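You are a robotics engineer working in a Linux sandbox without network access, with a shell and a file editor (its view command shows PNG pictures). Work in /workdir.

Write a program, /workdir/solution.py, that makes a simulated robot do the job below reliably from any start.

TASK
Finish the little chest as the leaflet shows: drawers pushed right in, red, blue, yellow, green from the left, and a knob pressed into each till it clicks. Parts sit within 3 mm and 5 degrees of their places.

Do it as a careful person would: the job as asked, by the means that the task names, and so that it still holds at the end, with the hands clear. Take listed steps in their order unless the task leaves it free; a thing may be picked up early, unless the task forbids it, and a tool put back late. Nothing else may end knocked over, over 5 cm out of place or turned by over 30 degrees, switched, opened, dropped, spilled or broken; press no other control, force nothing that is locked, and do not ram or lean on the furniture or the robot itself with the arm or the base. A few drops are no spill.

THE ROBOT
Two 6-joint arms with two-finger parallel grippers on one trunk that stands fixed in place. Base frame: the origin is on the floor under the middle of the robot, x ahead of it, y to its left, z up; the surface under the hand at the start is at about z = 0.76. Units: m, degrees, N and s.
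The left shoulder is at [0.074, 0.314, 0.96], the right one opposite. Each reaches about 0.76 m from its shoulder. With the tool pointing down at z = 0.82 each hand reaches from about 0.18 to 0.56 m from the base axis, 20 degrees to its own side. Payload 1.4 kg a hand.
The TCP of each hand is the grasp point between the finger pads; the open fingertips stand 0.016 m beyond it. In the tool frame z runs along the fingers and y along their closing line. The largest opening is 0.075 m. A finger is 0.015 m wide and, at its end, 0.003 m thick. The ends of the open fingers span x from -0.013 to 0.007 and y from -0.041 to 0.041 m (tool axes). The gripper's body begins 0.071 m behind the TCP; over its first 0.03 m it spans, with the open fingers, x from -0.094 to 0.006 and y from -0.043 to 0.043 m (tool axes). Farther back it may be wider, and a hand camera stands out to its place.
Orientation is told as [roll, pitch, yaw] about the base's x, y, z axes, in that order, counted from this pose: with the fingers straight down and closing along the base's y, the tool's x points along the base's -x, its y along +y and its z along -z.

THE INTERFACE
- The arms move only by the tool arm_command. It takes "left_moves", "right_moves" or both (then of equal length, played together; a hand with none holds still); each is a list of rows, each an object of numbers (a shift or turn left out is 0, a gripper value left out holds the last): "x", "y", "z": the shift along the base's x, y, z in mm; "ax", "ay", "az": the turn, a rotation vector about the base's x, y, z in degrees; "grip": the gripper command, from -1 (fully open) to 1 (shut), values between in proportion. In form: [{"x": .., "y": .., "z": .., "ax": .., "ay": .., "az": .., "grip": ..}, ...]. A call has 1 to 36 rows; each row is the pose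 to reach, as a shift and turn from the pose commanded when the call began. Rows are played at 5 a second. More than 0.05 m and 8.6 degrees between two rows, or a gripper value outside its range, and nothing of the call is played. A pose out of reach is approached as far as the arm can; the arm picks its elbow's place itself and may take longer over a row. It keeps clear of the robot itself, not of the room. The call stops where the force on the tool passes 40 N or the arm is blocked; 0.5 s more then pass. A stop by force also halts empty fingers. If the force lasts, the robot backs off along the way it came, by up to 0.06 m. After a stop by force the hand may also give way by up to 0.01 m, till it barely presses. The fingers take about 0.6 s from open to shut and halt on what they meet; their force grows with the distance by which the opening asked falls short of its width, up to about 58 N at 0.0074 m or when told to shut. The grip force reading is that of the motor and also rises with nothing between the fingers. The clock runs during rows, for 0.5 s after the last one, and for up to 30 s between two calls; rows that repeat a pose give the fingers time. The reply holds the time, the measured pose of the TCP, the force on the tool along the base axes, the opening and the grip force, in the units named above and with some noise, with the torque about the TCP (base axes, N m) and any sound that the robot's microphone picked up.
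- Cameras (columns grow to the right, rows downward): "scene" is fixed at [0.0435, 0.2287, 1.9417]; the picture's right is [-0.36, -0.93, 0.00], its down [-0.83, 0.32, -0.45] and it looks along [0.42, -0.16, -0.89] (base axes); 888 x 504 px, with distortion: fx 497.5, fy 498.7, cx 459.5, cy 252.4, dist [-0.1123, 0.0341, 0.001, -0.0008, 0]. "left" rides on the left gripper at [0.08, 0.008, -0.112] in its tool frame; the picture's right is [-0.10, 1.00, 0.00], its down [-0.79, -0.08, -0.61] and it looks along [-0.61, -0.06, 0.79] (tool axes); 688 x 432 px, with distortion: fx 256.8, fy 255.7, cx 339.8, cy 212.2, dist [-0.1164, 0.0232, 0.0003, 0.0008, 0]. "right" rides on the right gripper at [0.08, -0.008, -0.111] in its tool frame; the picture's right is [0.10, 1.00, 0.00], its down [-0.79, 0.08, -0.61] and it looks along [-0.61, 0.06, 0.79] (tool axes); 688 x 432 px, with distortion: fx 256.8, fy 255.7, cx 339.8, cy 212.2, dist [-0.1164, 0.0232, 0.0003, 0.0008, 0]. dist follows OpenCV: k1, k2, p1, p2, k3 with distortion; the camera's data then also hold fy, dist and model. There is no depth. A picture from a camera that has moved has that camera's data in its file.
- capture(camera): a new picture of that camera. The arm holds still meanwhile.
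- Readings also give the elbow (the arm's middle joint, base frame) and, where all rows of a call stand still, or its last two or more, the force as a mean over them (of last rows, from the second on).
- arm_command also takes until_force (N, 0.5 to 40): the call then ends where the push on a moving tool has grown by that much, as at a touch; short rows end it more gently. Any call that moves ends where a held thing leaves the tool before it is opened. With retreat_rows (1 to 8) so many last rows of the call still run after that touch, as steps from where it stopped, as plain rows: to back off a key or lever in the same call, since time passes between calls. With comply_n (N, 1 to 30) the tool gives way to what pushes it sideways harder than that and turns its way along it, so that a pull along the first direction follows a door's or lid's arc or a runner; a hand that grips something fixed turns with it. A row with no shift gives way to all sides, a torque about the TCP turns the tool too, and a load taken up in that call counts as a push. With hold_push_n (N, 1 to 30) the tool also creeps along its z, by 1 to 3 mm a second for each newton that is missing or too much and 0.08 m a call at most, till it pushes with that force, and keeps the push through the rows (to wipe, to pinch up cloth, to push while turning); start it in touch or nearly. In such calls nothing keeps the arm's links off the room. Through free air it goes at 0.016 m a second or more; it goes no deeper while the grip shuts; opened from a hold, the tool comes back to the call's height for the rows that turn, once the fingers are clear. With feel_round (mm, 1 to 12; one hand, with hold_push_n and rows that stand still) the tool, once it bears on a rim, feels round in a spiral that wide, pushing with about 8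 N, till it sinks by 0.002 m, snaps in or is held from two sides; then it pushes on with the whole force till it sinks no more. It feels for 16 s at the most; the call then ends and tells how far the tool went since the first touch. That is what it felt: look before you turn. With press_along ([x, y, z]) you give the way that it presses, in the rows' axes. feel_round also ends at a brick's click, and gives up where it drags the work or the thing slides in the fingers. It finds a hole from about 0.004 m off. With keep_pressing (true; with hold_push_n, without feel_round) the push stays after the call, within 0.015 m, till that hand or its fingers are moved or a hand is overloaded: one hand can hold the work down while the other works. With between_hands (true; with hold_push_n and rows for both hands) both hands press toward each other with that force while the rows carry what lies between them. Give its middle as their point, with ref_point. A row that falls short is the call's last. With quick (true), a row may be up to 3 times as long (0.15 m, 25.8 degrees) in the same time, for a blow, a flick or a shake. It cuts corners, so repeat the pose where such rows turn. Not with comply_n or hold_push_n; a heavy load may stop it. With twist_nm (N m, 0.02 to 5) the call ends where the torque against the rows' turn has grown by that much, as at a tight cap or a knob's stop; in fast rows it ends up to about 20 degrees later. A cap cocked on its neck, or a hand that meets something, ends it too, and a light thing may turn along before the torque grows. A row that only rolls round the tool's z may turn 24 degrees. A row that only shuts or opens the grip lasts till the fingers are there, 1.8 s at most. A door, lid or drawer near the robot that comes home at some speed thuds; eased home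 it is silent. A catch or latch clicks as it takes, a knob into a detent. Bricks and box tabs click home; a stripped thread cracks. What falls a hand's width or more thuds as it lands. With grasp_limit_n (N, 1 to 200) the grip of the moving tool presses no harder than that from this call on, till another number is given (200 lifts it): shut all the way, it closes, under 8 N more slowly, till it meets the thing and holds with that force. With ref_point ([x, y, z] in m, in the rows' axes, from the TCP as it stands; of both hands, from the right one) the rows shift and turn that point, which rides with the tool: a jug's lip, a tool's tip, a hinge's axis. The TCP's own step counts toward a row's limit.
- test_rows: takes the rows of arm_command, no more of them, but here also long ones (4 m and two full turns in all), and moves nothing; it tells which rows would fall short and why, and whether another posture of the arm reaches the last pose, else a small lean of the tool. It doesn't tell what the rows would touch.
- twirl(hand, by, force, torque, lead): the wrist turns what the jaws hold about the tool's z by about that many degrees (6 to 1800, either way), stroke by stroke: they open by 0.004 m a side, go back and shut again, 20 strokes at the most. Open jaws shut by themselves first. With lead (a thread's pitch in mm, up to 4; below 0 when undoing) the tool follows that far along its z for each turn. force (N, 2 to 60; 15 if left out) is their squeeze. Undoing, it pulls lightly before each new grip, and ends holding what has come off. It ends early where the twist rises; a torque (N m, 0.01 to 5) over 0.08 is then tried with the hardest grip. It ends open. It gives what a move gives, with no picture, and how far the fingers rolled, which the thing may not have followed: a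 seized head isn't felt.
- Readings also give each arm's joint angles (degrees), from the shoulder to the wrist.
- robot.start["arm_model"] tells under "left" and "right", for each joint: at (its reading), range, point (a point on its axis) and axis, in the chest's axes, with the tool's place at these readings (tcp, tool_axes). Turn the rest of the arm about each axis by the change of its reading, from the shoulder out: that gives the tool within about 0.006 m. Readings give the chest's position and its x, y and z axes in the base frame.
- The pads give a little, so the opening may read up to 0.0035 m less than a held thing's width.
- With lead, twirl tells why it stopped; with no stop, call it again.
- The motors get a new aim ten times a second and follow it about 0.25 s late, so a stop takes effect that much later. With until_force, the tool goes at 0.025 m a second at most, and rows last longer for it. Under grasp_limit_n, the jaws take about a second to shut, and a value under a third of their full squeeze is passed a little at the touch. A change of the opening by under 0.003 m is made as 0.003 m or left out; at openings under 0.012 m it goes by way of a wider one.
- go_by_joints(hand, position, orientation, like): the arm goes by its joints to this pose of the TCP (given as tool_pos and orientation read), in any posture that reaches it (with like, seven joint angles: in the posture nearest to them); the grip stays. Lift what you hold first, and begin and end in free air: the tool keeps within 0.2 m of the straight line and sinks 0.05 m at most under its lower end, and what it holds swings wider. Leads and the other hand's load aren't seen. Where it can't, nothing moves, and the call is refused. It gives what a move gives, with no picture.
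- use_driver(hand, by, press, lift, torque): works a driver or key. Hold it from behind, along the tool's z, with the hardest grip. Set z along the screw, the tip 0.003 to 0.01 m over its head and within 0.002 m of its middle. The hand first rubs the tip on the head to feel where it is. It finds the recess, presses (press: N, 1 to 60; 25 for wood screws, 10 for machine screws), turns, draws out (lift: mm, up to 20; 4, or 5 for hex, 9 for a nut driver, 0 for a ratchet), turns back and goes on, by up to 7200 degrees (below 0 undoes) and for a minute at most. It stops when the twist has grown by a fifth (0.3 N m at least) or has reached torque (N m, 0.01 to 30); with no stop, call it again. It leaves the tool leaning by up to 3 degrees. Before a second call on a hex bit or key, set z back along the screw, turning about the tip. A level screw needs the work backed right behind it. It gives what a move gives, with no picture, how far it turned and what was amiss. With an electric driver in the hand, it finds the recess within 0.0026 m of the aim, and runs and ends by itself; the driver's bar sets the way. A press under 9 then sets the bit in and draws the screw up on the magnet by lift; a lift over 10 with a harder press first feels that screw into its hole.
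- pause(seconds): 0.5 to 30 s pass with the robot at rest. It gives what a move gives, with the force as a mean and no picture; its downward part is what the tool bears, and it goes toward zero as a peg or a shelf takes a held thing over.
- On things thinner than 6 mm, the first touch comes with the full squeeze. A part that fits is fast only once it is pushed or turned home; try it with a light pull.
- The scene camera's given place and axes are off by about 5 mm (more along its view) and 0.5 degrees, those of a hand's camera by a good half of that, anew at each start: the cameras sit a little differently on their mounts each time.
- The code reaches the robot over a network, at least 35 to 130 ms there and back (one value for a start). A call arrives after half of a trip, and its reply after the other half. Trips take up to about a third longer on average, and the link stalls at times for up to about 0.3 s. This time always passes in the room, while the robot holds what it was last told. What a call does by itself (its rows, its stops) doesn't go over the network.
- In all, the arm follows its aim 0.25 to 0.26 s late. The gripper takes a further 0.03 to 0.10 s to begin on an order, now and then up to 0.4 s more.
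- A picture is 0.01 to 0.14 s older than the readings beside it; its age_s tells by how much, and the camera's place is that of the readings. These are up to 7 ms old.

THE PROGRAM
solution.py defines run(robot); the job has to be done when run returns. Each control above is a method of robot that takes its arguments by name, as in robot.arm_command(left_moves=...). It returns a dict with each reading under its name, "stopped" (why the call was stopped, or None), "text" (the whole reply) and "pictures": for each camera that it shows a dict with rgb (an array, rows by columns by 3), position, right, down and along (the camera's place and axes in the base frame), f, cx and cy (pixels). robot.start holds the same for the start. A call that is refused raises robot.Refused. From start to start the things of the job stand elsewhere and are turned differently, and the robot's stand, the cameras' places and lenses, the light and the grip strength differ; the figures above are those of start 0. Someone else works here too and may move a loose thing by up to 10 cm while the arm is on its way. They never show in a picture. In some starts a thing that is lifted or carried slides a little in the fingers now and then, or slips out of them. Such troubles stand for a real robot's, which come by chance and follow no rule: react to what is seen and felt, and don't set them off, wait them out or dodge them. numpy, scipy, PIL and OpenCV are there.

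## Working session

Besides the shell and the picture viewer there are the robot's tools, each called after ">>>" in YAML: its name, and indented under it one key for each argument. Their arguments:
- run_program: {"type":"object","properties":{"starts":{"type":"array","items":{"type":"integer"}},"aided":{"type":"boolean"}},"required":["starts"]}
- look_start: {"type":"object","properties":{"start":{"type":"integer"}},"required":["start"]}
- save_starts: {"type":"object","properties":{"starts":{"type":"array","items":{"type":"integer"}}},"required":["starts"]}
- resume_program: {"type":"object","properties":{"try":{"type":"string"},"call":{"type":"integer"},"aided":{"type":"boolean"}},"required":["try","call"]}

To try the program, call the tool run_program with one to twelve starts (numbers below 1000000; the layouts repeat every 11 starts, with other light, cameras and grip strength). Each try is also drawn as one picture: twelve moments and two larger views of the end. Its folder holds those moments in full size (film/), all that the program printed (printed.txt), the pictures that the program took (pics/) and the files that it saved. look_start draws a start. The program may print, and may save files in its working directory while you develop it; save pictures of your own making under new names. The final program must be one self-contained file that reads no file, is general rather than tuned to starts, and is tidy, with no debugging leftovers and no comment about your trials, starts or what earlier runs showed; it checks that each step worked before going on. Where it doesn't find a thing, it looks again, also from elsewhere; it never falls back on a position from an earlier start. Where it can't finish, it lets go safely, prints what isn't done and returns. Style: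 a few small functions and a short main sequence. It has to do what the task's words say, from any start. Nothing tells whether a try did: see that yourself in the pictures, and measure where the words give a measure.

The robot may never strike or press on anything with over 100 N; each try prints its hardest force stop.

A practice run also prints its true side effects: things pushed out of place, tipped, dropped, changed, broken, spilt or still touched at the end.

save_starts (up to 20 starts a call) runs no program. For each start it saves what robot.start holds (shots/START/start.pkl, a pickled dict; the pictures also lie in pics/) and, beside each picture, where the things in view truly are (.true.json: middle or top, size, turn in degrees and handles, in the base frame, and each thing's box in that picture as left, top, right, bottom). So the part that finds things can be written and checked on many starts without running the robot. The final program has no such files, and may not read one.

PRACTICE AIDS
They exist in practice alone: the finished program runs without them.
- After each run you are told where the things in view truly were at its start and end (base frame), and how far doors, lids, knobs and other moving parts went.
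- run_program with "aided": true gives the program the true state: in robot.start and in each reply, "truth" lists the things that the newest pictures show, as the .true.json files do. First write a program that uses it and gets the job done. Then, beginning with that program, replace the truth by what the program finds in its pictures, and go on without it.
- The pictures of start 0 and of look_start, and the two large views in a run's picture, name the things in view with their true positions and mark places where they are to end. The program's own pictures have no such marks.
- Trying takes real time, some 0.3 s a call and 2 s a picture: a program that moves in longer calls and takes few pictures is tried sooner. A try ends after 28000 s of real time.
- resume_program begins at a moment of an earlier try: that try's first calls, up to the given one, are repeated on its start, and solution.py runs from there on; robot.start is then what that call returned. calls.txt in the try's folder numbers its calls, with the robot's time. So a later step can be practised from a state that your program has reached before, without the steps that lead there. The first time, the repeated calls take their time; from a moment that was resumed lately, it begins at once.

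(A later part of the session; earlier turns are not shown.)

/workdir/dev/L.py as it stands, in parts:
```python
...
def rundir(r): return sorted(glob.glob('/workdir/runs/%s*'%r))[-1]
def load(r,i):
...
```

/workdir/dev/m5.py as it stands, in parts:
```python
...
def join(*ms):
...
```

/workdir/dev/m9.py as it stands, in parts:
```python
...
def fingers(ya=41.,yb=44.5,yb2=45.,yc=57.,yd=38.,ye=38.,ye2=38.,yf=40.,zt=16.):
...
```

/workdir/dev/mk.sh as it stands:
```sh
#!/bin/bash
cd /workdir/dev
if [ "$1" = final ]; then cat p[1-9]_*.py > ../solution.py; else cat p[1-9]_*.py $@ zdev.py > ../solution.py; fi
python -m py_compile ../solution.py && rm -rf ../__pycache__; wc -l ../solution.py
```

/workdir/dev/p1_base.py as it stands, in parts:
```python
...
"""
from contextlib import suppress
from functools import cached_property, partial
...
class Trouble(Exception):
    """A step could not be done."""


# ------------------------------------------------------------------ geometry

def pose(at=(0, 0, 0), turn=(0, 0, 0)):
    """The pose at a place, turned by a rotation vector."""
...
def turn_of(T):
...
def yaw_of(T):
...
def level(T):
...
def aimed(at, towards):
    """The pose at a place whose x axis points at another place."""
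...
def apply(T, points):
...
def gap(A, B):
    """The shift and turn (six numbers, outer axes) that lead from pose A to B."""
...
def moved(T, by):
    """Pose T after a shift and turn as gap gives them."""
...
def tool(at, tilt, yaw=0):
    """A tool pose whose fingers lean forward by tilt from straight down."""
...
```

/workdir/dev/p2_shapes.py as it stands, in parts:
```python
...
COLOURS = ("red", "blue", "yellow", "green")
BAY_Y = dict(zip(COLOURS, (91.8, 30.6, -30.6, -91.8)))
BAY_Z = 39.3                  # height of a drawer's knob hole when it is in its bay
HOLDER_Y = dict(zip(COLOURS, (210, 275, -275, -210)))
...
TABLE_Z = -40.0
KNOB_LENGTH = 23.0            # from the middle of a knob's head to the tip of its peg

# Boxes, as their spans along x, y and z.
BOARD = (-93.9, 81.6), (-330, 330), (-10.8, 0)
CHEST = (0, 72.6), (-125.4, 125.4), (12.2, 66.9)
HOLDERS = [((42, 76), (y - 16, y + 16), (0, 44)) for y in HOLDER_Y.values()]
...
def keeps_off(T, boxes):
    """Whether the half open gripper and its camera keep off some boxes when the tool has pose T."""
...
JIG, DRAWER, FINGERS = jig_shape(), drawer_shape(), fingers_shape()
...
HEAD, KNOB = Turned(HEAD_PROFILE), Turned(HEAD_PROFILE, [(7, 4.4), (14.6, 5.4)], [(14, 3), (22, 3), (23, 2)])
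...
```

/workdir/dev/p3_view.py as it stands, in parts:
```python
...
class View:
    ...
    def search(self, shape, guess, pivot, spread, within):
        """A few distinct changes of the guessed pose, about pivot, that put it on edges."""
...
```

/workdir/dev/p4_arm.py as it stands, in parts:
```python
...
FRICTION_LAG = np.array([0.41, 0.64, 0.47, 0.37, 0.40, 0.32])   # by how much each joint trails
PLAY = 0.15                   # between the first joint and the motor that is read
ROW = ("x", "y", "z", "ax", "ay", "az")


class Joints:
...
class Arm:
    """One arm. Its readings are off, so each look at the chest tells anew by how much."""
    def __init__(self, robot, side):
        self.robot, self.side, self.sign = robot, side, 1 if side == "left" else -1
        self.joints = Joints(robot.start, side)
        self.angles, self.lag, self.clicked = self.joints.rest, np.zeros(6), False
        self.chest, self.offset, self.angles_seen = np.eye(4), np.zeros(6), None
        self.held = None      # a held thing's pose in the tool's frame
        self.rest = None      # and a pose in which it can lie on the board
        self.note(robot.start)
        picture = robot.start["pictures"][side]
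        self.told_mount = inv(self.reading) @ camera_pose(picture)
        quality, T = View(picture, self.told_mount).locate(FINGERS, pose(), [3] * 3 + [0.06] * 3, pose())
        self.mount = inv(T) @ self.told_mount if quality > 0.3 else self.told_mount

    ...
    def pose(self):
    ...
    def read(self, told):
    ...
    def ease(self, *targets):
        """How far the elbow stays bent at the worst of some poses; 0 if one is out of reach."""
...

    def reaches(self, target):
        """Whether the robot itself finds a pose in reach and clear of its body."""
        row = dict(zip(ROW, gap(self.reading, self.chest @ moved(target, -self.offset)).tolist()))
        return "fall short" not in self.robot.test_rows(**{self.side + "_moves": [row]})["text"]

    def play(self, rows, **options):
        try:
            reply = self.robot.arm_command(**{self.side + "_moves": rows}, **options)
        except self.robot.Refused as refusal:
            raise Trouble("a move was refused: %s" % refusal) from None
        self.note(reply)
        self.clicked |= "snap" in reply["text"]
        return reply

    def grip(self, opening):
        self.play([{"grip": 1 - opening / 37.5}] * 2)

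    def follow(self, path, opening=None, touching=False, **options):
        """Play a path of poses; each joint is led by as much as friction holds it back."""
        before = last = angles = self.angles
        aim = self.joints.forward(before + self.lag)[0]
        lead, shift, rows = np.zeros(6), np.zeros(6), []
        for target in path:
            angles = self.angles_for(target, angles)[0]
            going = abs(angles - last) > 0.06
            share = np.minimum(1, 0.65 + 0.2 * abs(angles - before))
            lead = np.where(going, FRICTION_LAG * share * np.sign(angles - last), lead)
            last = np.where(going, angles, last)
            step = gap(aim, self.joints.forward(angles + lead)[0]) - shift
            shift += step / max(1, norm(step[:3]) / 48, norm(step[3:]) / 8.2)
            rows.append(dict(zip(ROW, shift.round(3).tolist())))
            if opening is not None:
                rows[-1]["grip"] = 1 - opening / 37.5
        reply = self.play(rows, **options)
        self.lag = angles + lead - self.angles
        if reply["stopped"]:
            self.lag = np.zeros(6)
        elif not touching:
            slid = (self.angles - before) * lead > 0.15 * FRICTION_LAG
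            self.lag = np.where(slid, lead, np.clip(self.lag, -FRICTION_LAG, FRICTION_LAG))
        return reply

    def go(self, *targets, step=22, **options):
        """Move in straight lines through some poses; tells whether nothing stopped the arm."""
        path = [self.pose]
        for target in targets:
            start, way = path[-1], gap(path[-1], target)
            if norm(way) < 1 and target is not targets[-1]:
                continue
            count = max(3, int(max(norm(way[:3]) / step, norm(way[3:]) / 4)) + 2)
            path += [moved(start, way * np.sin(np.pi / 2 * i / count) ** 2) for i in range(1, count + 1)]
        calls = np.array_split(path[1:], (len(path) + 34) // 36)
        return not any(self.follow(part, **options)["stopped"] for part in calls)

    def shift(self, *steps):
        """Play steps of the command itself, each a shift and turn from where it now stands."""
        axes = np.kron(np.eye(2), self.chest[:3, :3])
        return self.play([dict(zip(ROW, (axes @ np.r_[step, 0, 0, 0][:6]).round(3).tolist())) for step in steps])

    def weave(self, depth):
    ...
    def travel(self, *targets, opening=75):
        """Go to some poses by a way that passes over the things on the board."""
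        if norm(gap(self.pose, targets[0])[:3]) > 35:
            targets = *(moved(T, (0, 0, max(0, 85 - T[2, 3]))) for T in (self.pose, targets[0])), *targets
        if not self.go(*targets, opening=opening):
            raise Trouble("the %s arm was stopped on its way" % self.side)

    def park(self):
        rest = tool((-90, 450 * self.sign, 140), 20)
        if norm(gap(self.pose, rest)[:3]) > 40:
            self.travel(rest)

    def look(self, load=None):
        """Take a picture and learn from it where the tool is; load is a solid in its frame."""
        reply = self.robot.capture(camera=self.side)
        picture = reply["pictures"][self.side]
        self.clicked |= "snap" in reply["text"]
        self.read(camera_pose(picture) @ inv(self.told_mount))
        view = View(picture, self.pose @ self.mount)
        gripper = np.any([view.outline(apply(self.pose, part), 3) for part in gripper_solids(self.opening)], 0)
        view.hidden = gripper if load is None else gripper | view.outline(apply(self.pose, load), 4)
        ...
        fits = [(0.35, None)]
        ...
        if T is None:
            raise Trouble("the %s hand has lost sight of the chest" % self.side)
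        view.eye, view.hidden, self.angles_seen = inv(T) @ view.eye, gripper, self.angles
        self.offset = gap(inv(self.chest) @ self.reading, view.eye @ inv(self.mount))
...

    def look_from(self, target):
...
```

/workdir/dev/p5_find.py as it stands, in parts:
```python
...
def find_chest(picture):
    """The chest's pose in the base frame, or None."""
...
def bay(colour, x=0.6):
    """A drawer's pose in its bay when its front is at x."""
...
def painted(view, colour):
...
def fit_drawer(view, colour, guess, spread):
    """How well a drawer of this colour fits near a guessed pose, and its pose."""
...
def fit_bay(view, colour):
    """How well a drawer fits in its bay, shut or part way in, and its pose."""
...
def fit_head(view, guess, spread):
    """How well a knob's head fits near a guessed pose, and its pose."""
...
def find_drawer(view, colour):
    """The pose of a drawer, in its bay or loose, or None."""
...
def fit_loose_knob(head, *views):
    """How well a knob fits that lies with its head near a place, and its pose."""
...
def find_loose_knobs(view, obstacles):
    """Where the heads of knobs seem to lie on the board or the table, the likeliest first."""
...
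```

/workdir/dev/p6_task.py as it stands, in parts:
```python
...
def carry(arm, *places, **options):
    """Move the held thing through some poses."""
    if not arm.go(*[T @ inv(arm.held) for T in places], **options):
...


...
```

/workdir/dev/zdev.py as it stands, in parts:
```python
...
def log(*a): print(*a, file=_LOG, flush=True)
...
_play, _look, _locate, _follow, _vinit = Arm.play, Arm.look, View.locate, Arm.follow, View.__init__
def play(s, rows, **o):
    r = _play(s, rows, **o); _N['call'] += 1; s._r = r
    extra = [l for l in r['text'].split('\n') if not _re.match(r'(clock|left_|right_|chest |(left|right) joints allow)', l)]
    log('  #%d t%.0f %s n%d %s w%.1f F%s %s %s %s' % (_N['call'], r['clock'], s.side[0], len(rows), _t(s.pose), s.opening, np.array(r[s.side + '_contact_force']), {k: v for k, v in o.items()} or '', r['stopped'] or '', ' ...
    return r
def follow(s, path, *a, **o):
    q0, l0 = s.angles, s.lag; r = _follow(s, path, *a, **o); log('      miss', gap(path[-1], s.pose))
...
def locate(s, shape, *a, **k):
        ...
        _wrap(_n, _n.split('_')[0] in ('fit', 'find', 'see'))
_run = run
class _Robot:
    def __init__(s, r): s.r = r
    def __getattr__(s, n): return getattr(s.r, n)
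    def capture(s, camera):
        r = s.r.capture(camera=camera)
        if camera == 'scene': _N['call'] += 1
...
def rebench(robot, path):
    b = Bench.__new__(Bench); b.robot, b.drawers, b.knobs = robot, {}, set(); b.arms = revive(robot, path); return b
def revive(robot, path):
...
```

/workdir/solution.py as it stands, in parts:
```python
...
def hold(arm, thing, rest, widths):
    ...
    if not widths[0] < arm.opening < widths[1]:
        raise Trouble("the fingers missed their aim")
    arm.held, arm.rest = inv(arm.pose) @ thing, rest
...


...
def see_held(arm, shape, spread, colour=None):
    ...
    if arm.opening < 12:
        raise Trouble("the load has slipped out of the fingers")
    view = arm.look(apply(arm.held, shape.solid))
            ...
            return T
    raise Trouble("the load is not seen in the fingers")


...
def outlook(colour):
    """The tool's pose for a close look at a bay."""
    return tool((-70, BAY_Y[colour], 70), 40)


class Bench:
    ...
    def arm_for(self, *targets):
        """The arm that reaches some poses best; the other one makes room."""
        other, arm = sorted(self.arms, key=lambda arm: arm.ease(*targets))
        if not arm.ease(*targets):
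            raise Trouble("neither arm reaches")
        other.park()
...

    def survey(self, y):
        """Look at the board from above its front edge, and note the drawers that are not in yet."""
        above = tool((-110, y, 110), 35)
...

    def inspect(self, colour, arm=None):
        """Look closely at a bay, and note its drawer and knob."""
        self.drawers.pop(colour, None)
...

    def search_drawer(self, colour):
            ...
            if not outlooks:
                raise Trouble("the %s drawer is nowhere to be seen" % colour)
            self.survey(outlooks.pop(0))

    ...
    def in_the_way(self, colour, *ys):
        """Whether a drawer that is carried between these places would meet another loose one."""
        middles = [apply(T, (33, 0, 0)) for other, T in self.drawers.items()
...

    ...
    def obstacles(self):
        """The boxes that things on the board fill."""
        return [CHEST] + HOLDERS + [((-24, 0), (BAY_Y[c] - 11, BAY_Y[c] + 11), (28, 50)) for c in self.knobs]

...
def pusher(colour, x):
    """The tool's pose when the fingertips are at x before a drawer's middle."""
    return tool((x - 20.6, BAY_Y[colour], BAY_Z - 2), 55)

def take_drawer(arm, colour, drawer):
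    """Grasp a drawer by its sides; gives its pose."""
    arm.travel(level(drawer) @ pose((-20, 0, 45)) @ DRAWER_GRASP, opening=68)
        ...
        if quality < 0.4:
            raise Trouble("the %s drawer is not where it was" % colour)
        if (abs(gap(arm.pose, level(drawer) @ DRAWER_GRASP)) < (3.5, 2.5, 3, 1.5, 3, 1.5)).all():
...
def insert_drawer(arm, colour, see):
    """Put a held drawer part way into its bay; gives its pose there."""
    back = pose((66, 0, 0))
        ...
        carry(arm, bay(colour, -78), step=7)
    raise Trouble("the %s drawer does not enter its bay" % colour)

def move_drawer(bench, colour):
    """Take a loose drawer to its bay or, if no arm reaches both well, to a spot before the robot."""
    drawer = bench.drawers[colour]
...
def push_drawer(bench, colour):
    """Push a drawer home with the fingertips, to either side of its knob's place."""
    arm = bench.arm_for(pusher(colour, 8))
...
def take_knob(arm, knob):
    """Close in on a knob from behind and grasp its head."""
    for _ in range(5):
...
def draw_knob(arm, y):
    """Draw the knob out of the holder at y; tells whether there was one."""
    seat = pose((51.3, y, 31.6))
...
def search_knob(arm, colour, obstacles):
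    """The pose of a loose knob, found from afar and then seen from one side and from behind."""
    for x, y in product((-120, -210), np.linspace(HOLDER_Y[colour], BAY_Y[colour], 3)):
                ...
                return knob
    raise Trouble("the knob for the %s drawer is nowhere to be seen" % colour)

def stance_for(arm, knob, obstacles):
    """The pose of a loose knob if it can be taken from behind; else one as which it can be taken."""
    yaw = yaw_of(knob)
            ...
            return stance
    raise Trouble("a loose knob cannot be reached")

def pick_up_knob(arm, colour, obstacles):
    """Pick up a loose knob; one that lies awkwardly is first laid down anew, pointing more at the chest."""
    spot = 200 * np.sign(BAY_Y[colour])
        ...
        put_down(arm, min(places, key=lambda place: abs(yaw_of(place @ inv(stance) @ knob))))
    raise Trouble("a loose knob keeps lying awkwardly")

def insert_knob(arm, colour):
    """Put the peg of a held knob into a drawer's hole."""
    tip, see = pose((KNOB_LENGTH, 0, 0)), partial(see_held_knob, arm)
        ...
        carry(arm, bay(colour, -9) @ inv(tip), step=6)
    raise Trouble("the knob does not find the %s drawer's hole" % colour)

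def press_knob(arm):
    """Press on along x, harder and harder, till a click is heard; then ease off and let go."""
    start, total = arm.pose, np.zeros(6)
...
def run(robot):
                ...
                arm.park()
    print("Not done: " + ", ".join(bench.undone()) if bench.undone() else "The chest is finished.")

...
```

```bash
cd /workdir/dev; cp p4_arm.py old/p4_b.py; cp p6_task.py old/p6_b.py; python - <<'E'
import re
def sub(f,a,b):
    s=open(f).read(); assert s.count(a)==1,(f,a,s.count(a)); open(f,'w').write(s.replace(a,b))
f='p4_arm.py'
sub(f,'''        self.held = None      # a held thing's pose in the tool's frame
        self.rest = None      # and a pose in which it can lie on the board
''','''        self.part, self.held = None, None      # what is held, and its pose in the tool's frame
''')
sub(f,'''        self.angles, self.lag, self.clicked = self.joints.rest, np.zeros(6), False
''','''        self.angles, self.lag, self.clicked, self.stops = self.joints.rest, np.zeros(6), False, 0
''')
sub(f,'''    def reaches(self, target):
        """Whether the robot itself finds a pose in reach and clear of its body."""
        row = dict(zip(ROW, gap(self.reading, self.chest @ moved(target, -self.offset)).tolist()))
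        return "fall short" not in self.robot.test_rows(**{self.side + "_moves": [row]})["text"]
''','''    def reaches(self, *targets):
        """Whether the robot itself finds some poses in reach and clear of its body."""
        rows = [row(gap(self.reading, self.chest @ moved(T, -self.offset))) for T in targets]
        return "fall short" not in self.robot.test_rows(**{self.side + "_moves": rows})["text"]
''')
sub(f,'''ROW = ("x", "y", "z", "ax", "ay", "az")

''','''

def row(shift, opening=None):
    """A row of the robot's moves, from a shift and turn and an opening of the fingers."""
    grip = {} if opening is None else {"grip": 1 - opening / 37.5}
    return dict(zip(("x", "y", "z", "ax", "ay", "az"), np.round(shift, 3).tolist()), **grip)

''')
sub(f,'''    def play(self, rows, **options):
        try:
            reply = self.robot.arm_command(**{self.side + "_moves": rows}, **options)
''','''    def play(self, rows):
        try:
            reply = self.robot.arm_command(**{self.side + "_moves": rows})
''')
sub(f,'''        self.clicked |= "snap" in reply["text"]
        return reply

    def grip(self, opening):
        self.play([{"grip": 1 - opening / 37.5}] * 2)

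    def follow(self, path, opening=None, touching=False, **options):
''','''        self.clicked |= "snap" in reply["text"]
        if reply["stopped"]:
            self.lag, self.stops = np.zeros(6), self.stops + 1
            raise Trouble("the %s arm has stopped: %s" % (self.side, reply["stopped"]))

    def grip(self, opening):
        self.play([row((), opening)] * 2)

    def follow(self, path, opening=None, touching=False):
''')
sub(f,'''            rows.append(dict(zip(ROW, shift.round(3).tolist())))
            if opening is not None:
                rows[-1]["grip"] = 1 - opening / 37.5
        reply = self.play(rows, **options)
        self.lag = angles + lead - self.angles
        if reply["stopped"]:
            self.lag = np.zeros(6)
        elif not touching:
''','''            rows.append(row(shift, opening))
        self.play(rows)
        self.lag = angles + lead - self.angles
        if not touching:
''')
sub(f,'''FRICTION_LAG, FRICTION_LAG))
        return reply
''','''FRICTION_LAG, FRICTION_LAG))
''')
sub(f,'''poses; tells whether nothing stopped the arm."""''','''poses."""''')
sub(f,'''        calls = np.array_split(path[1:], (len(path) + 34) // 36)
        return not any(self.follow(part, **options)["stopped"] for part in calls)
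''','''        for stretch in np.array_split(path[1:], (len(path) + 34) // 36):
            self.follow(stretch, **options)
''')
sub(f,'''        return self.play([dict(zip(ROW, (axes @ np.r_[step, 0, 0, 0][:6]).round(3).tolist())) for step in steps])
''','''        self.play([row(axes @ step) for step in steps])
''')
sub(f,'''        if not self.go(*targets, opening=opening):
            raise Trouble("the %s arm was stopped on its way" % self.side)
''','''        self.go(*targets, opening=opening)
''')
sub(f,'''            raise Trouble("the %s hand has lost sight of the chest" % self.side)
''','''            self.angles_seen = None
            raise Lost("the %s hand has lost sight of the chest" % self.side)
''')
sub('p1_base.py','''    """A step could not be done."""
''','''    """A step could not be done."""


class Lost(Trouble):
    """The chest is not seen where it was."""
''')
sub('p1_base.py','from contextlib','from collections import namedtuple\nfrom contextlib')
E
grep -n "options\|reply" p4_arm.py
```

```text
72:    def note(self, reply):
73:        turn = Rotation.from_euler("xyz", reply[self.side + "_orientation"], degrees=True)
74:        at = np.array(reply[self.side + "_tool_pos"]) * 1000
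76:        self.force = reply[self.side + "_contact_force"]
77:        self.opening = reply[self.side + "_grip_width"] * 1000
99:            reply = self.robot.arm_command(**{self.side + "_moves": rows})
102:        self.note(reply)
103:        self.clicked |= "snap" in reply["text"]
104:        if reply["stopped"]:
106:            raise Trouble("the %s arm has stopped: %s" % (self.side, reply["stopped"]))
131:    def go(self, *targets, step=22, **options):
141:            self.follow(stretch, **options)
168:        reply = self.robot.capture(camera=self.side)
169:        picture = reply["pictures"][self.side]
170:        self.clicked |= "snap" in reply["text"]
```

```bash
cd /workdir/dev; cat > p6_task.py <<'E'


# ------------------------------------------------------------------ handling

# A part's shape, the tool's pose on it and its leading end (both in its own frame), a pose
# for it on the board, the openings that mean that it is held, and how far it may slide then.
Part = namedtuple("Part", "shape grasp end rest widths slide")
A_DRAWER = Part(DRAWER, tool((4, 0, 4), 32), pose((66, 0, 0)), pose((-76, 0, 21)),
                (48, 58), (3, 1, 3, 0.5, 2.5, 0.5))
A_KNOB = Part(HEAD, tool((-10, 0, 5), 50), pose((23, 0, 0)), pose((-50, 0, 14), (0, 30, 0)),
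              (12, 32), (0.4, 0.3, 2, 0.1, 0.1, 0.1))


def hold(arm, part, at, colour=None):
    """Shut the fingers on a part that has the pose at, which centres it between them."""
    if norm(gap(arm.pose, at @ part.grasp)[:3]) > 9:
        raise Trouble("the %s hand does not get to its aim" % arm.side)
    arm.grip(0)
    if not part.widths[0] < arm.opening < part.widths[1]:
        raise Trouble("the fingers missed their aim")
    arm.part, arm.colour, arm.held = part, colour, inv(arm.pose) @ at
    arm.held[1, 3] = 0


def carry(arm, *places, **options):
    """Move the held part through some poses."""
    arm.go(*[T @ inv(arm.held) for T in places], **options)


def depth(arm):
    """How far the held part's leading end is beyond the chest's front."""
    return (arm.pose @ arm.held @ arm.part.end)[0, 3]


def release(arm):
    arm.part = None
    arm.grip(min(75, arm.opening + 15))
    arm.go(arm.pose @ pose((0, 0, -40)))


def put_down(arm, place):
    carry(arm, moved(place, (0, 0, 20)))
    carry(arm, moved(place, (0, 0, -1.5)), step=7, touching=True)
    release(arm)


def see_held(arm):
    """Find the held part anew, for it may have slid in the fingers; gives its pose."""
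    shape = arm.part.shape
    if arm.opening < 12:
        raise Trouble("the load has slipped out of the fingers")
    view = arm.look(apply(arm.held, shape.solid))
    paint = arm.colour and painted(view, arm.colour)
    for wider, enough in ((1, 0.55), (3, 0.35)):
        quality, T = view.locate(shape, arm.pose @ arm.held, np.multiply(arm.part.slide, wider), arm.pose, paint)
        if quality > enough:
            arm.held = inv(arm.pose) @ T
            return T
    raise Trouble("the load is not seen in the fingers")


def line_up(arm, goal):
    """Bring the held part's leading end to a pose."""
    for moves_left in range(4, -1, -1):
        miss = gap(see_held(arm) @ arm.part.end, goal)
        if not moves_left or (abs(miss) < (3, 1.3, 1.4, 1.5, 2, 1.5)).all():
            return
        carry(arm, goal @ inv(arm.part.end))


# ----------------------------------------------------------------- the bench

def in_bay(drawer, colour):
    x, y, z = drawer[:3, 3]
    return x > -62 and abs(y - BAY_Y[colour]) < 5 and abs(z - BAY_Z) < 6


def outlook(colour):
    """The tool's pose for a close look at a bay."""
    return tool((-70, BAY_Y[colour], 70), 40)


class Bench:
    """The two arms, where the drawers were last seen, which had knobs, and which knobs are pressed home."""

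    def __init__(self, robot):
        self.robot, self.drawers, self.knobs, self.pressed = robot, {}, set(), set()
        self.arms = [Arm(robot, side) for side in ("left", "right")]

    def take_bearings(self):
        for arm in self.arms:
            arm.go(moved(arm.pose, (0, 0, 45)))
        for camera in ("scene", "scene", "right", "left"):
            chest = find_chest(self.robot.capture(camera=camera)["pictures"][camera])
            if chest is not None:
                for arm in self.arms:
                    arm.chest, arm.offset, arm.angles_seen = chest, np.zeros(6), None
                return
        raise Trouble("the chest is nowhere to be seen")

    def arm_for(self, *targets):
        """The arm that reaches some poses best; the other one makes room."""
        other, arm = sorted(self.arms, key=lambda arm: arm.ease(*targets))
        if not arm.ease(*targets):
            raise Trouble("neither arm reaches")
        other.park()
        return arm

    def survey(self, y):
        """Look at the board from above its front edge, and note the drawers that are not in yet."""
        above = tool((-110, y, 110), 35)
        view = self.arm_for(above).look_from(above)
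        for colour in COLOURS:
            found = None if self.is_home(colour) else find_drawer(view, colour)
            if found is not None and abs(found[1, 3] - y) < 220:
                self.drawers[colour] = found

    def inspect(self, colour, arm=None):
        """Look closely at a bay, and note its drawer and knob."""
        self.drawers.pop(colour, None)
        self.knobs.discard(colour)
        view = (arm or self.arm_for(outlook(colour))).look_from(outlook(colour))
        quality, found = fit_bay(view, colour)
        if quality > 0.35 and in_bay(found, colour):
            self.drawers[colour] = found
            if fit_head(view, found @ pose((-16, 0, 0)), (2, 1, 1))[0] > 0.55:
                self.knobs.add(colour)

    def search_drawer(self, colour):
        last = self.drawers.pop(colour, bay(colour))
        if in_bay(last, colour):
            self.inspect(colour)
        near = np.clip(last[1, 3], -250, 250)
        outlooks = [near] + sorted((-200, 0, 200), key=lambda y: abs(y - near))
        while colour not in self.drawers:
            if not outlooks:
                raise Trouble("the %s drawer is nowhere to be seen" % colour)
            self.survey(outlooks.pop(0))

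    def is_home(self, colour):
        return colour in self.drawers and in_bay(self.drawers[colour], colour) and self.drawers[colour][0, 3] > -2

    def undone(self):
        return ([colour + " drawer" for colour in COLOURS if not self.is_home(colour)]
                + [colour + " knob" for colour in COLOURS if colour not in self.knobs & self.pressed])

    def in_the_way(self, colour, *ys):
        """Whether a drawer that is carried between these places would meet another loose one."""
        middles = [apply(T, (33, 0, 0)) for other, T in self.drawers.items()
                   if other != colour and not in_bay(T, other)]
        return any(x < 35 and min(ys) - 72 < y < max(ys) + 72 for x, y, _ in middles)

    def free_spot(self, colour, near):
        spots = [y for y in range(-280, 281, 20) if not self.in_the_way(colour, y)]
        return min(spots, key=lambda y: abs(y - near))

    def obstacles(self):
        """The boxes that things on the board fill."""
        return [CHEST] + HOLDERS + [((-24, 0), (BAY_Y[c] - 11, BAY_Y[c] + 11), (28, 50)) for c in self.knobs]

    def let_go(self, colour):
        """Put down what is still held, unless it sticks in the chest, and open the fingers."""
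        for arm in self.arms:
            with suppress(Trouble):
                if arm.part and arm.opening > 12 and depth(arm) < 3:
                    put_down(arm, moved(arm.part.rest, (0, self.free_spot(colour, arm.pose[1, 3]), 0)))
            with suppress(Trouble):
                if arm.part or arm.opening < 30:
                    release(arm)

    def withdraw(self):
        for arm in self.arms:
            with suppress(Trouble):
                arm.park()


# ------------------------------------------------------------------- drawers

DRAWER_LANE = -80             # where a carried drawer's front passes along the chest


def pusher(colour, x):
    """The tool's pose when the fingertips are at x before a drawer's middle."""
    return tool((x - 20.6, BAY_Y[colour], BAY_Z - 2), 55)


def take_drawer(arm, colour, drawer):
    """Grasp a drawer by its sides; gives its pose."""
    arm.travel(level(drawer) @ pose((-20, 0, 45)) @ A_DRAWER.grasp, opening=68)
    for _ in range(5):
        quality, drawer = fit_drawer(arm.look(), colour, drawer, (4, 4, 1.5, 0.7, 0.7, 3))
        if quality < 0.4:
            raise Trouble("the %s drawer is not where it was" % colour)
        if (abs(gap(arm.pose, level(drawer) @ A_DRAWER.grasp)) < (3.5, 2.5, 3, 1.5, 3, 1.5)).all():
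            break
        arm.go(level(drawer) @ A_DRAWER.grasp)
    hold(arm, A_DRAWER, drawer, colour)
    return arm.pose @ arm.held


def insert_drawer(arm, colour):
    """Put a held drawer part way into its bay; gives its pose there."""
    for dy, dz in ((0, 2.2), (0, 2.2), (1, 2.2), (-1, 2.2), (0, 4)):
        line_up(arm, moved(bay(colour, -5), (0, dy, dz)))
        arm.weave(21)
        if depth(arm) > 6:
            carry(arm, bay(colour, -40), step=7, touching=True)
        if depth(arm) > 14:
            drawer = arm.pose @ arm.held
            release(arm)
            return drawer
        carry(arm, bay(colour, -78), step=7)
    raise Trouble("the %s drawer does not enter its bay" % colour)


def move_drawer(bench, colour):
    """Take a loose drawer to its bay or, if no arm reaches both well, to a spot before the robot."""
    drawer = bench.drawers[colour]
    grasp, goal = level(drawer) @ A_DRAWER.grasp, pusher(colour, 8)
    to_bay = max(arm.ease(grasp, goal) for arm in bench.arms) > 55
    arm = bench.arm_for(grasp, goal) if to_bay else bench.arm_for(grasp)
    start, end = drawer[1, 3], BAY_Y[colour] if to_bay else bench.free_spot(colour, -arm.chest[1, 3])
    height = 75 if bench.in_the_way(colour, start, end) else BAY_Z
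    drawer = take_drawer(arm, colour, drawer)
    carry(arm, moved(drawer, (0, 0, height - drawer[2, 3])), *(pose((DRAWER_LANE, y, height)) for y in (start, end)))
    if to_bay:
        bench.drawers[colour] = insert_drawer(arm, colour)
    else:
        see_held(arm)
        bench.drawers[colour] = moved(A_DRAWER.rest, (0, end, 0))
        put_down(arm, bench.drawers[colour])


def push_drawer(bench, colour):
    """Push a drawer home with the fingertips, to either side of its knob's place."""
    arm = bench.arm_for(pusher(colour, 8))
    before = pusher(colour, bench.drawers[colour][0, 3] - 10)
    arm.travel(moved(before, (-15, 0, 0)), before, opening=32)
    arm.look()
    arm.go(pusher(colour, -4), pusher(colour, 7), step=8, touching=True)
    arm.go(pusher(colour, -20), outlook(colour))
    bench.inspect(colour, arm)


# --------------------------------------------------------------------- knobs

KNOB_LANE = -56               # where a carried knob's head passes along the chest


def take_knob(arm, knob):
    """Close in on a knob from behind and grasp its head."""
    for _ in range(5):
        arm.go(knob @ A_KNOB.grasp, step=8)
        arm.look()
        if (abs(gap(arm.pose, knob @ A_KNOB.grasp)) < (1.5, 1, 1.5, 2, 1.5, 1.5)).all():
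            break
    hold(arm, A_KNOB, knob)


def draw_knob(arm, y):
    """Draw the knob out of the holder at y; tells whether there was one."""
    seat = pose((51.3, y, 31.6))
    arm.travel(*(moved(seat @ A_KNOB.grasp, off) for off in ((-110, 0, 50), (-24, 0, 0))), opening=36)
    if fit_head(arm.look(), seat, (1, 1.5, 1))[0] < 0.4:
        return False
    take_knob(arm, seat)
    knob = aimed(see_held(arm)[:3, 3], (85, y, 31.6))
    arm.held = inv(arm.pose) @ knob
    carry(arm, moved(knob, (-25, 0, 1)), step=8)
    return True


def search_knob(arm, colour, obstacles):
    """The pose of a loose knob, found from afar and then seen from one side and from behind."""
    for x, y in product((-120, -210), np.linspace(HOLDER_Y[colour], BAY_Y[colour], 3)):
        for head in find_loose_knobs(arm.look_from(tool((x, y, 120), 10)), obstacles):
            views = [arm.look_from(tool(head + (-10, aside * arm.sign, 80), 15)) for aside in (130, 0)]
            quality, knob = fit_loose_knob(head, *views)
            if quality > 0.42:
                return knob
    raise Trouble("the knob for the %s drawer is nowhere to be seen" % colour)


def way_to(stance):
    """The tool's poses above and at a loose knob that is taken as if it had this pose."""
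    behind = level(stance) @ pose((-15, 0, 25)) @ inv(level(stance))
    return behind @ stance @ A_KNOB.grasp, moved(stance, (0, 0, 1.5)) @ A_KNOB.grasp


def stance_for(arm, knob, obstacles):
    """The pose of a loose knob if it can be taken from behind; else one as which it can be taken."""
    yaw = yaw_of(knob)
    others = [pose(knob[:3, 3], (0, 0, turn)) @ pose(turn=(0, pitch, 0))
              for turn in (yaw, yaw - 180, 0) for pitch in (22, 0, 10, 40)]
    for stance in [knob] + others:
        above, grasp = way_to(stance)
        if (abs(yaw_of(stance)) < 100 and keeps_off(grasp, obstacles + [BOARD])
                and arm.reaches(moved(above, (0, 0, 80)), moved(above, (0, 0, 40)), above, grasp)):
            return stance
    raise Trouble("a loose knob cannot be reached")


def pick_up_knob(arm, colour, obstacles):
    """Pick up a loose knob; one that lies awkwardly is first laid down anew, pointing more at the chest."""
    spot = 200 * np.sign(BAY_Y[colour])
    for _ in range(4):
        knob = search_knob(arm, colour, obstacles)
        stance = stance_for(arm, knob, obstacles)
        lie, (x, y, z) = inv(level(stance)) @ stance, stance[:3, 3]
        arm.travel(way_to(stance)[0], opening=40)
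        found = fit_head(arm.look(), knob, (2, 2, 0.3))[1]
        take_knob(arm, pose(found[:3, 3] + (0, 0, 1.5), turn_of(stance)))
        carry(arm, moved(stance, (-5, 0, 45 - z)), pose((KNOB_LANE, y, 45)) @ lie)
        if stance is knob:
            return
        carry(arm, pose((KNOB_LANE, spot, 45)) @ lie)
        arm.look()
        places = [pose((-45, spot, 10), (0, 0, turn)) @ lie for turn in range(-110, 111, 10)]
        places = [place for place in places if arm.ease(place @ A_KNOB.grasp)]
        put_down(arm, min(places, key=lambda place: abs(yaw_of(place @ inv(stance) @ knob))))
    raise Trouble("a loose knob keeps lying awkwardly")


def insert_knob(arm, colour):
    """Put the peg of a held knob into a drawer's hole."""
    carry(arm, *(pose((KNOB_LANE, y, BAY_Z - 4)) for y in (arm.pose[1, 3], BAY_Y[colour])))
    for dy, dz in ((0, 2.7), (0, 2.7), (0, 5), (0, -2), (1.5, 2.7), (-1.5, 2.7), (0, 9), (3, 4), (-3, 4)):
        line_up(arm, moved(bay(colour, -3.5), (0, dy, dz)))
        arm.weave(18)
        knob = see_held(arm)
        if depth(arm) > 5.5:
            return
        carry(arm, bay(colour, -9) @ inv(A_KNOB.end), step=6)
        quality, drawer = fit_bay(arm.look(), colour)
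        if quality > 0.15 and drawer[0, 3] < -5:      # the drawer comes along, so the peg is in it
            return carry(arm, knob, step=6, touching=True)
    raise Trouble("the knob does not find the %s drawer's hole" % colour)


def press_knob(arm):
    """Press on along x, harder and harder, till a click is heard; then ease off and let go."""
    start, total = arm.pose, np.zeros(6)
    while not arm.clicked and total[0] < 45 and norm(arm.force) < 26:
        step = np.r_[4, 0, 0, gap(arm.pose, start)[3:]]
        arm.shift(step / 2, step)
        total += step
    arm.shift(-total / 2, -total - (3, 0, 0, 0, 0, 0))
    arm.lag = np.zeros(6)
    release(arm)


def mount_knob(bench, colour):
    arm = bench.arm_for(tool((40, HOLDER_Y[colour], 36), 50), pusher(colour, 0))
    if not draw_knob(arm, HOLDER_Y[colour]):
        pick_up_knob(arm, colour, bench.obstacles())
    arm.clicked = False
    insert_knob(arm, colour)
    press_knob(arm)
    if arm.clicked:
        bench.pressed.add(colour)
    bench.inspect(colour, arm)


def press_again(bench, colour):
    """Press a knob that sits in its drawer but was not heard to click."""
    arm = bench.arm_for(pusher(colour, 0))
    arm.travel(bay(colour, -40) @ A_KNOB.grasp, opening=36)
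    take_knob(arm, bay(colour, -16))
    arm.clicked = False
    press_knob(arm)
    bench.pressed.add(colour)
    bench.inspect(colour, arm)


# ------------------------------------------------------------------- the job

def next_step(bench, colour, with_knob):
    """What a drawer was last seen to need, or None."""
    if not in_bay(bench.drawers[colour], colour):
        return move_drawer
    if not bench.is_home(colour):
        return push_drawer
    if with_knob and colour not in bench.knobs & bench.pressed:
        return press_again if colour in bench.knobs else mount_knob


def mount(bench, colour, with_knob):
    """Do step after step till a drawer needs no more; after a trouble, let go and look anew."""
    trouble = None
    for _ in range(12):
        try:
            if isinstance(trouble, Lost):
                bench.withdraw()
                bench.take_bearings()
            if trouble or colour not in bench.drawers:
                bench.search_drawer(colour)
            step, trouble = next_step(bench, colour, with_knob), None
            if step is None:
                return
            step(bench, colour)
        except Trouble as error:
            print("Trouble:", error)
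            bench.let_go(colour)
            trouble = error
            if sum(arm.stops for arm in bench.arms) > 3:
                break
    raise Trouble("giving up at the %s drawer" % colour)


def assemble(bench):
    for y in (170, -170):
        with suppress(Trouble):
            bench.survey(y)
    for _ in range(3):
        for with_knob, colour in product((False, True), COLOURS):
            mount(bench, colour, with_knob)
        for colour in COLOURS:
            with suppress(Trouble):
                bench.inspect(colour)
        if not bench.undone():
            return


def run(robot):
    bench = Bench(robot)
    try:
        bench.take_bearings()
        assemble(bench)
    except Trouble as error:
        print("Trouble:", error)
    bench.withdraw()
    print("Not done: " + ", ".join(bench.undone()) if bench.undone() else "The chest is finished.")
E
python - <<'E'
def sub(f,a,b):
    s=open(f).read(); assert s.count(a)==1,(f,a,s.count(a)); open(f,'w').write(s.replace(a,b))
sub('p2_shapes.py',"KNOB_LENGTH = 23.0            # from the middle of a knob's head to the tip of its peg\n","")
sub('p4_arm.py',"        self.part, self.held = None, None      # what is held, and its pose in the tool's frame\n","        self.part = self.colour = self.held = None      # what is held, and its pose in the tool's frame\n")
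sub('p4_arm.py','''            self.angles_seen = None
            raise Lost''','''            raise Lost''')
sub('p4_arm.py','''        rest = tool((-90, 450 * self.sign, 140), 20)
        if norm''','''        rest = tool((-90, 450 * self.sign, 140), 20)
        if norm''')
# dev logging
sub('zdev.py','''    r = _play(s, rows, **o); _N['call'] += 1; s._r = r
''','''    try: _play(s, rows, **o)
    finally: _played(s, rows, o)
def _played(s, rows, o):
    r = s.robot.last; _N['call'] += 1
''')
sub('zdev.py',''' ' / '.join(extra)[:400]))
    return r
''',''' ' / '.join(extra)[:400]))
''')
sub('zdev.py','''    def capture(s, camera):
''','''    def arm_command(s, **k): s.last = s.r.arm_command(**k); return s.last
    def test_rows(s, **k): _N['call'] += 1; r = s.r.test_rows(**k); log('  #%d test' % _N['call'], r['text'][:150]); return r
    def capture(s, camera):
''')
sub('zdev.py',"b.robot, b.drawers, b.knobs = robot, {}, set();","b.robot, b.drawers, b.knobs, b.pressed = robot, {}, set(), set();")
sub('zdev.py','''_run = run
''','''_line_up, _weave, _see = line_up, Arm.weave, see_held
def line_up(arm, goal): arm._goal = goal; _line_up(arm, goal); arm._goal = None
def see_held(arm):
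    T = _see(arm)
    if getattr(arm, '_goal', None) is not None: log('line miss', gap(T @ arm.part.end, arm._goal))
    elif getattr(arm, '_woven', 0): arm._woven = 0; log('depth', depth(arm))
    return T
def weave(s, d):
    _weave(s, d)
    if s.colour: log('depth', depth(s))
    else: s._woven = 1
Arm.weave = weave
_run = run
''')
E
python - <<'E'
from L import *
import re
for r in ['016_start2','016_start16','016_start12','016_start14','016_start6']:
    col=None; want=False; out=''
    for l in open(rundir(r)+'/log.txt'):
        if l.startswith('> insert_knob'): col=l.split(', ')[1].strip(')\n')
        elif l.startswith('> insert_drawer'): col=None
        elif l.startswith('depth') and col and float(l.split()[1])<6: want=True
        elif want and re.search(r'view(\d+)',l):
            i=int(re.search(r'view(\d+)',l).group(1)); want=False
            v=load(r,i); q,T=fit_bay(v,col); out+=' %s v%d %.2f x%.1f;'%(col,i,q,T[0,3])
    print(r,out)
E
```

```text
Traceback (most recent call last):
  File "<stdin>", line 11, in <module>
  File "/workdir/dev/L.py", line 30, in load
    d=pickle.load(open(rundir(r)+'/view%d.pkl'%i,'rb')); v=View(d['pic'],d['eye'])
                  ~~~~^^^^^^^^^^^^^^^^^^^^^^^^^^^^^^^^
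FileNotFoundError: [Errno 2] No such file or directory: '/workdir/runs/016_start2/view50.pkl'
```

```bash
cd /workdir/dev; python - <<'E'
def sub(f,a,b):
    s=open(f).read(); assert s.count(a)==1,(f,a,s.count(a)); open(f,'w').write(s.replace(a,b))
sub('p6_task.py','''    arm.clicked = False
    insert_knob(arm, colour)
''','''    arm.clicked = False
    bench.pressed.discard(colour)
    insert_knob(arm, colour)
''')
E
python - <<'E'
from L import *
import re
for r in ['016_start2','016_start16','016_start12','016_start14','016_start6']:
    col=None; want=False; out=''
    for l in open(rundir(r)+'/log.txt'):
        if l.startswith('> insert_knob'): col=l.split(', ')[1].strip(')\n')
        elif l.startswith('> insert_drawer'): col=None
        elif l.startswith('depth') and col and float(l.split()[1])<6: want=True
        elif want and re.search(r'view(\d+)',l):
            i=int(re.search(r'view(\d+)',l).group(1)); want=False
            try: v=load(r,i)
            except Exception: continue
            q,T=fit_bay(v,col); out+=' %s v%d %.2f x%.1f;'%(col,i,q,T[0,3])
    print(r,out)
E
./mk.sh
```

```text
016_start2 
016_start16 
016_start12  yellow v86 0.57 x2.7;
016_start14  green v67 0.55 x2.6;
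016_start6  red v42 0.65 x1.9;
1208 ../solution.py
```

>>> run_program:
  starts: [13]

```text
start 13: the program ran to its end; ended at 459 s after 236 calls; force stops 0; side effects: none; picture: runs/023_start13/film.png
truly, at the start (base frame, m): red drawer middle [0.418, -0.12, 0.821], turned -90.0 degrees; blue drawer middle [0.418, -0.205, 0.821], turned -90.0 degrees; yellow drawer middle [0.418, 0.28, 0.821], turned -90.0 degrees; green drawer middle [0.418, 0.365, 0.821], turned -90.0 degrees; drawer knob middle [0.518, 0.355, 0.832], turned -90.0 degrees; drawer knob middle [0.518, 0.29, 0.832], turned -90.0 degrees; drawer knob middle [0.518, -0.13, 0.832], turned -90.0 degrees; drawer knob middle [0.518, -0.195, 0.832], turned -90.0 degrees; drying box knob middle [0.644, -0.304, 0.84], turned to -35.0 degrees (shut -35.0, open 35.0); drying box plug middle [0.57, -0.498, 0.92], turned -180.0 degrees; drying box cord middle [0.622, -0.44, 0.791]; drying box door middle [0.651, -0.126, 0.887], turned to 0.0 degrees (shut 0.0, open 110.0); paint cup middle [0.57, 0.55, 0.79], turned -90.0 degrees; 34 mm flat brush middle [0.328, 0.852, 0.774], turned -155.0 degrees; glue bowl middle [0.57, 0.665, 0.78], turned -90.0 degrees; mixing cup middle [0.582, 0.458, 0.795], turned -90.0 degrees
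truly, at the end (base frame, m): red drawer middle [0.493, 0.172, 0.839], turned -90.0 degrees; blue drawer middle [0.493, 0.111, 0.839], turned -90.0 degrees; yellow drawer middle [0.493, 0.05, 0.839], turned -90.0 degrees; green drawer middle [0.493, -0.011, 0.839], turned -90.0 degrees; drawer knob middle [0.453, 0.111, 0.839], turned -90.0 degrees; drawer knob middle [0.453, 0.172, 0.839], turned -90.0 degrees; drawer knob middle [0.453, -0.011, 0.839], turned -90.0 degrees; drawer knob middle [0.453, 0.05, 0.839], turned -90.0 degrees; drying box plug middle [0.57, -0.498, 0.92], turned -180.0 degrees; paint cup middle [0.57, 0.55, 0.79], turned -90.0 degrees; mixing cup middle [0.582, 0.458, 0.795], turned -90.0 degrees; glue bowl middle [0.57, 0.665, 0.78], turned -90.0 degrees; drying box knob middle [0.644, -0.304, 0.84], turned to -35.0 degrees (shut -35.0, open 35.0); drying box cord middle [0.622, -0.44, 0.791]; bead jar lid middle [0.72, 0.56, 0.847], turned -90.0 degrees; drying box door middle [0.651, -0.126, 0.887], turned to 0.0 degrees (shut 0.0, open 110.0)
truly, parts that move: drying box knob turns from -35 (shut) to 35 (open) degrees: -35 at the start, -35 to -35 on the way, -35 at the end; drying box door turns from 0 (shut) to 110 (open) degrees: 0 at the start, 0 to 0 on the way, 0 at the end
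Trouble: the blue drawer is not where it was
The chest is finished.
```

```bash
cd /workdir/dev; python kl.py 023; tail -1 /workdir/runs/023*/log.txt; grep -n "fit_bay\|fit_head" /workdir/runs/023*/log.txt | tail -8
```

```text
== 023_start13
 d l red v6: [n3 0.1,-0.5>13.3] !#33 v12 the blue drawer is not where it was
 d r blu v16: [n3 -1.,-0.7>4.6] [n5 2.7,5.>13.4]
 d l yel v28: [n3 1.1,0.7>15.6]
 d l gre v35: [n2 1.3,-0.9>15.1]
 k l red v44: [n5 0.2,-0.>-0.5] [n2 0.5,-1.3>6.3] snap1(-9.1,6.3)
 k l blu v61: [n2 0.2,0.2>8.7] snap2(-12.,7.2)
 k r yel v70: [n2 0.9,-0.7>7.6] snap4(-8.2,6.3)
 k r gre v77: [n3 0.,-1.>7.0] snap3(-10.4,5.2) 
 t 459 calls 236
cpu 93.387525721
576:    = fit_bay (0.64, [   1.3   91.9   39.5 |  0.0  -0.0  -0.0])
577:    = fit_head (0.89, [ -15.6   91.4   40.1 |  0.0  -0.0  -0.0])
582:    = fit_bay (0.39, [   1.1   30.4   39.3 |  0.0  -0.0  -0.0])
583:    = fit_head (0.94, [ -15.6   30.5   40.1 |  0.0  -0.0  -0.0])
588:    = fit_bay (0.75, [   1.7  -30.0   39.2 | -0.0  -0.0   0.0])
589:    = fit_head (0.97, [ -14.8  -30.0   39.9 | -0.0  -0.0   0.0])
596:    = fit_bay (0.62, [   1.2  -92.1   39.4 |  0.0   0.0  -0.0])
597:    = fit_head (0.79, [ -15.4  -91.4   39.9 |  0.0   0.0  -0.0])
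```

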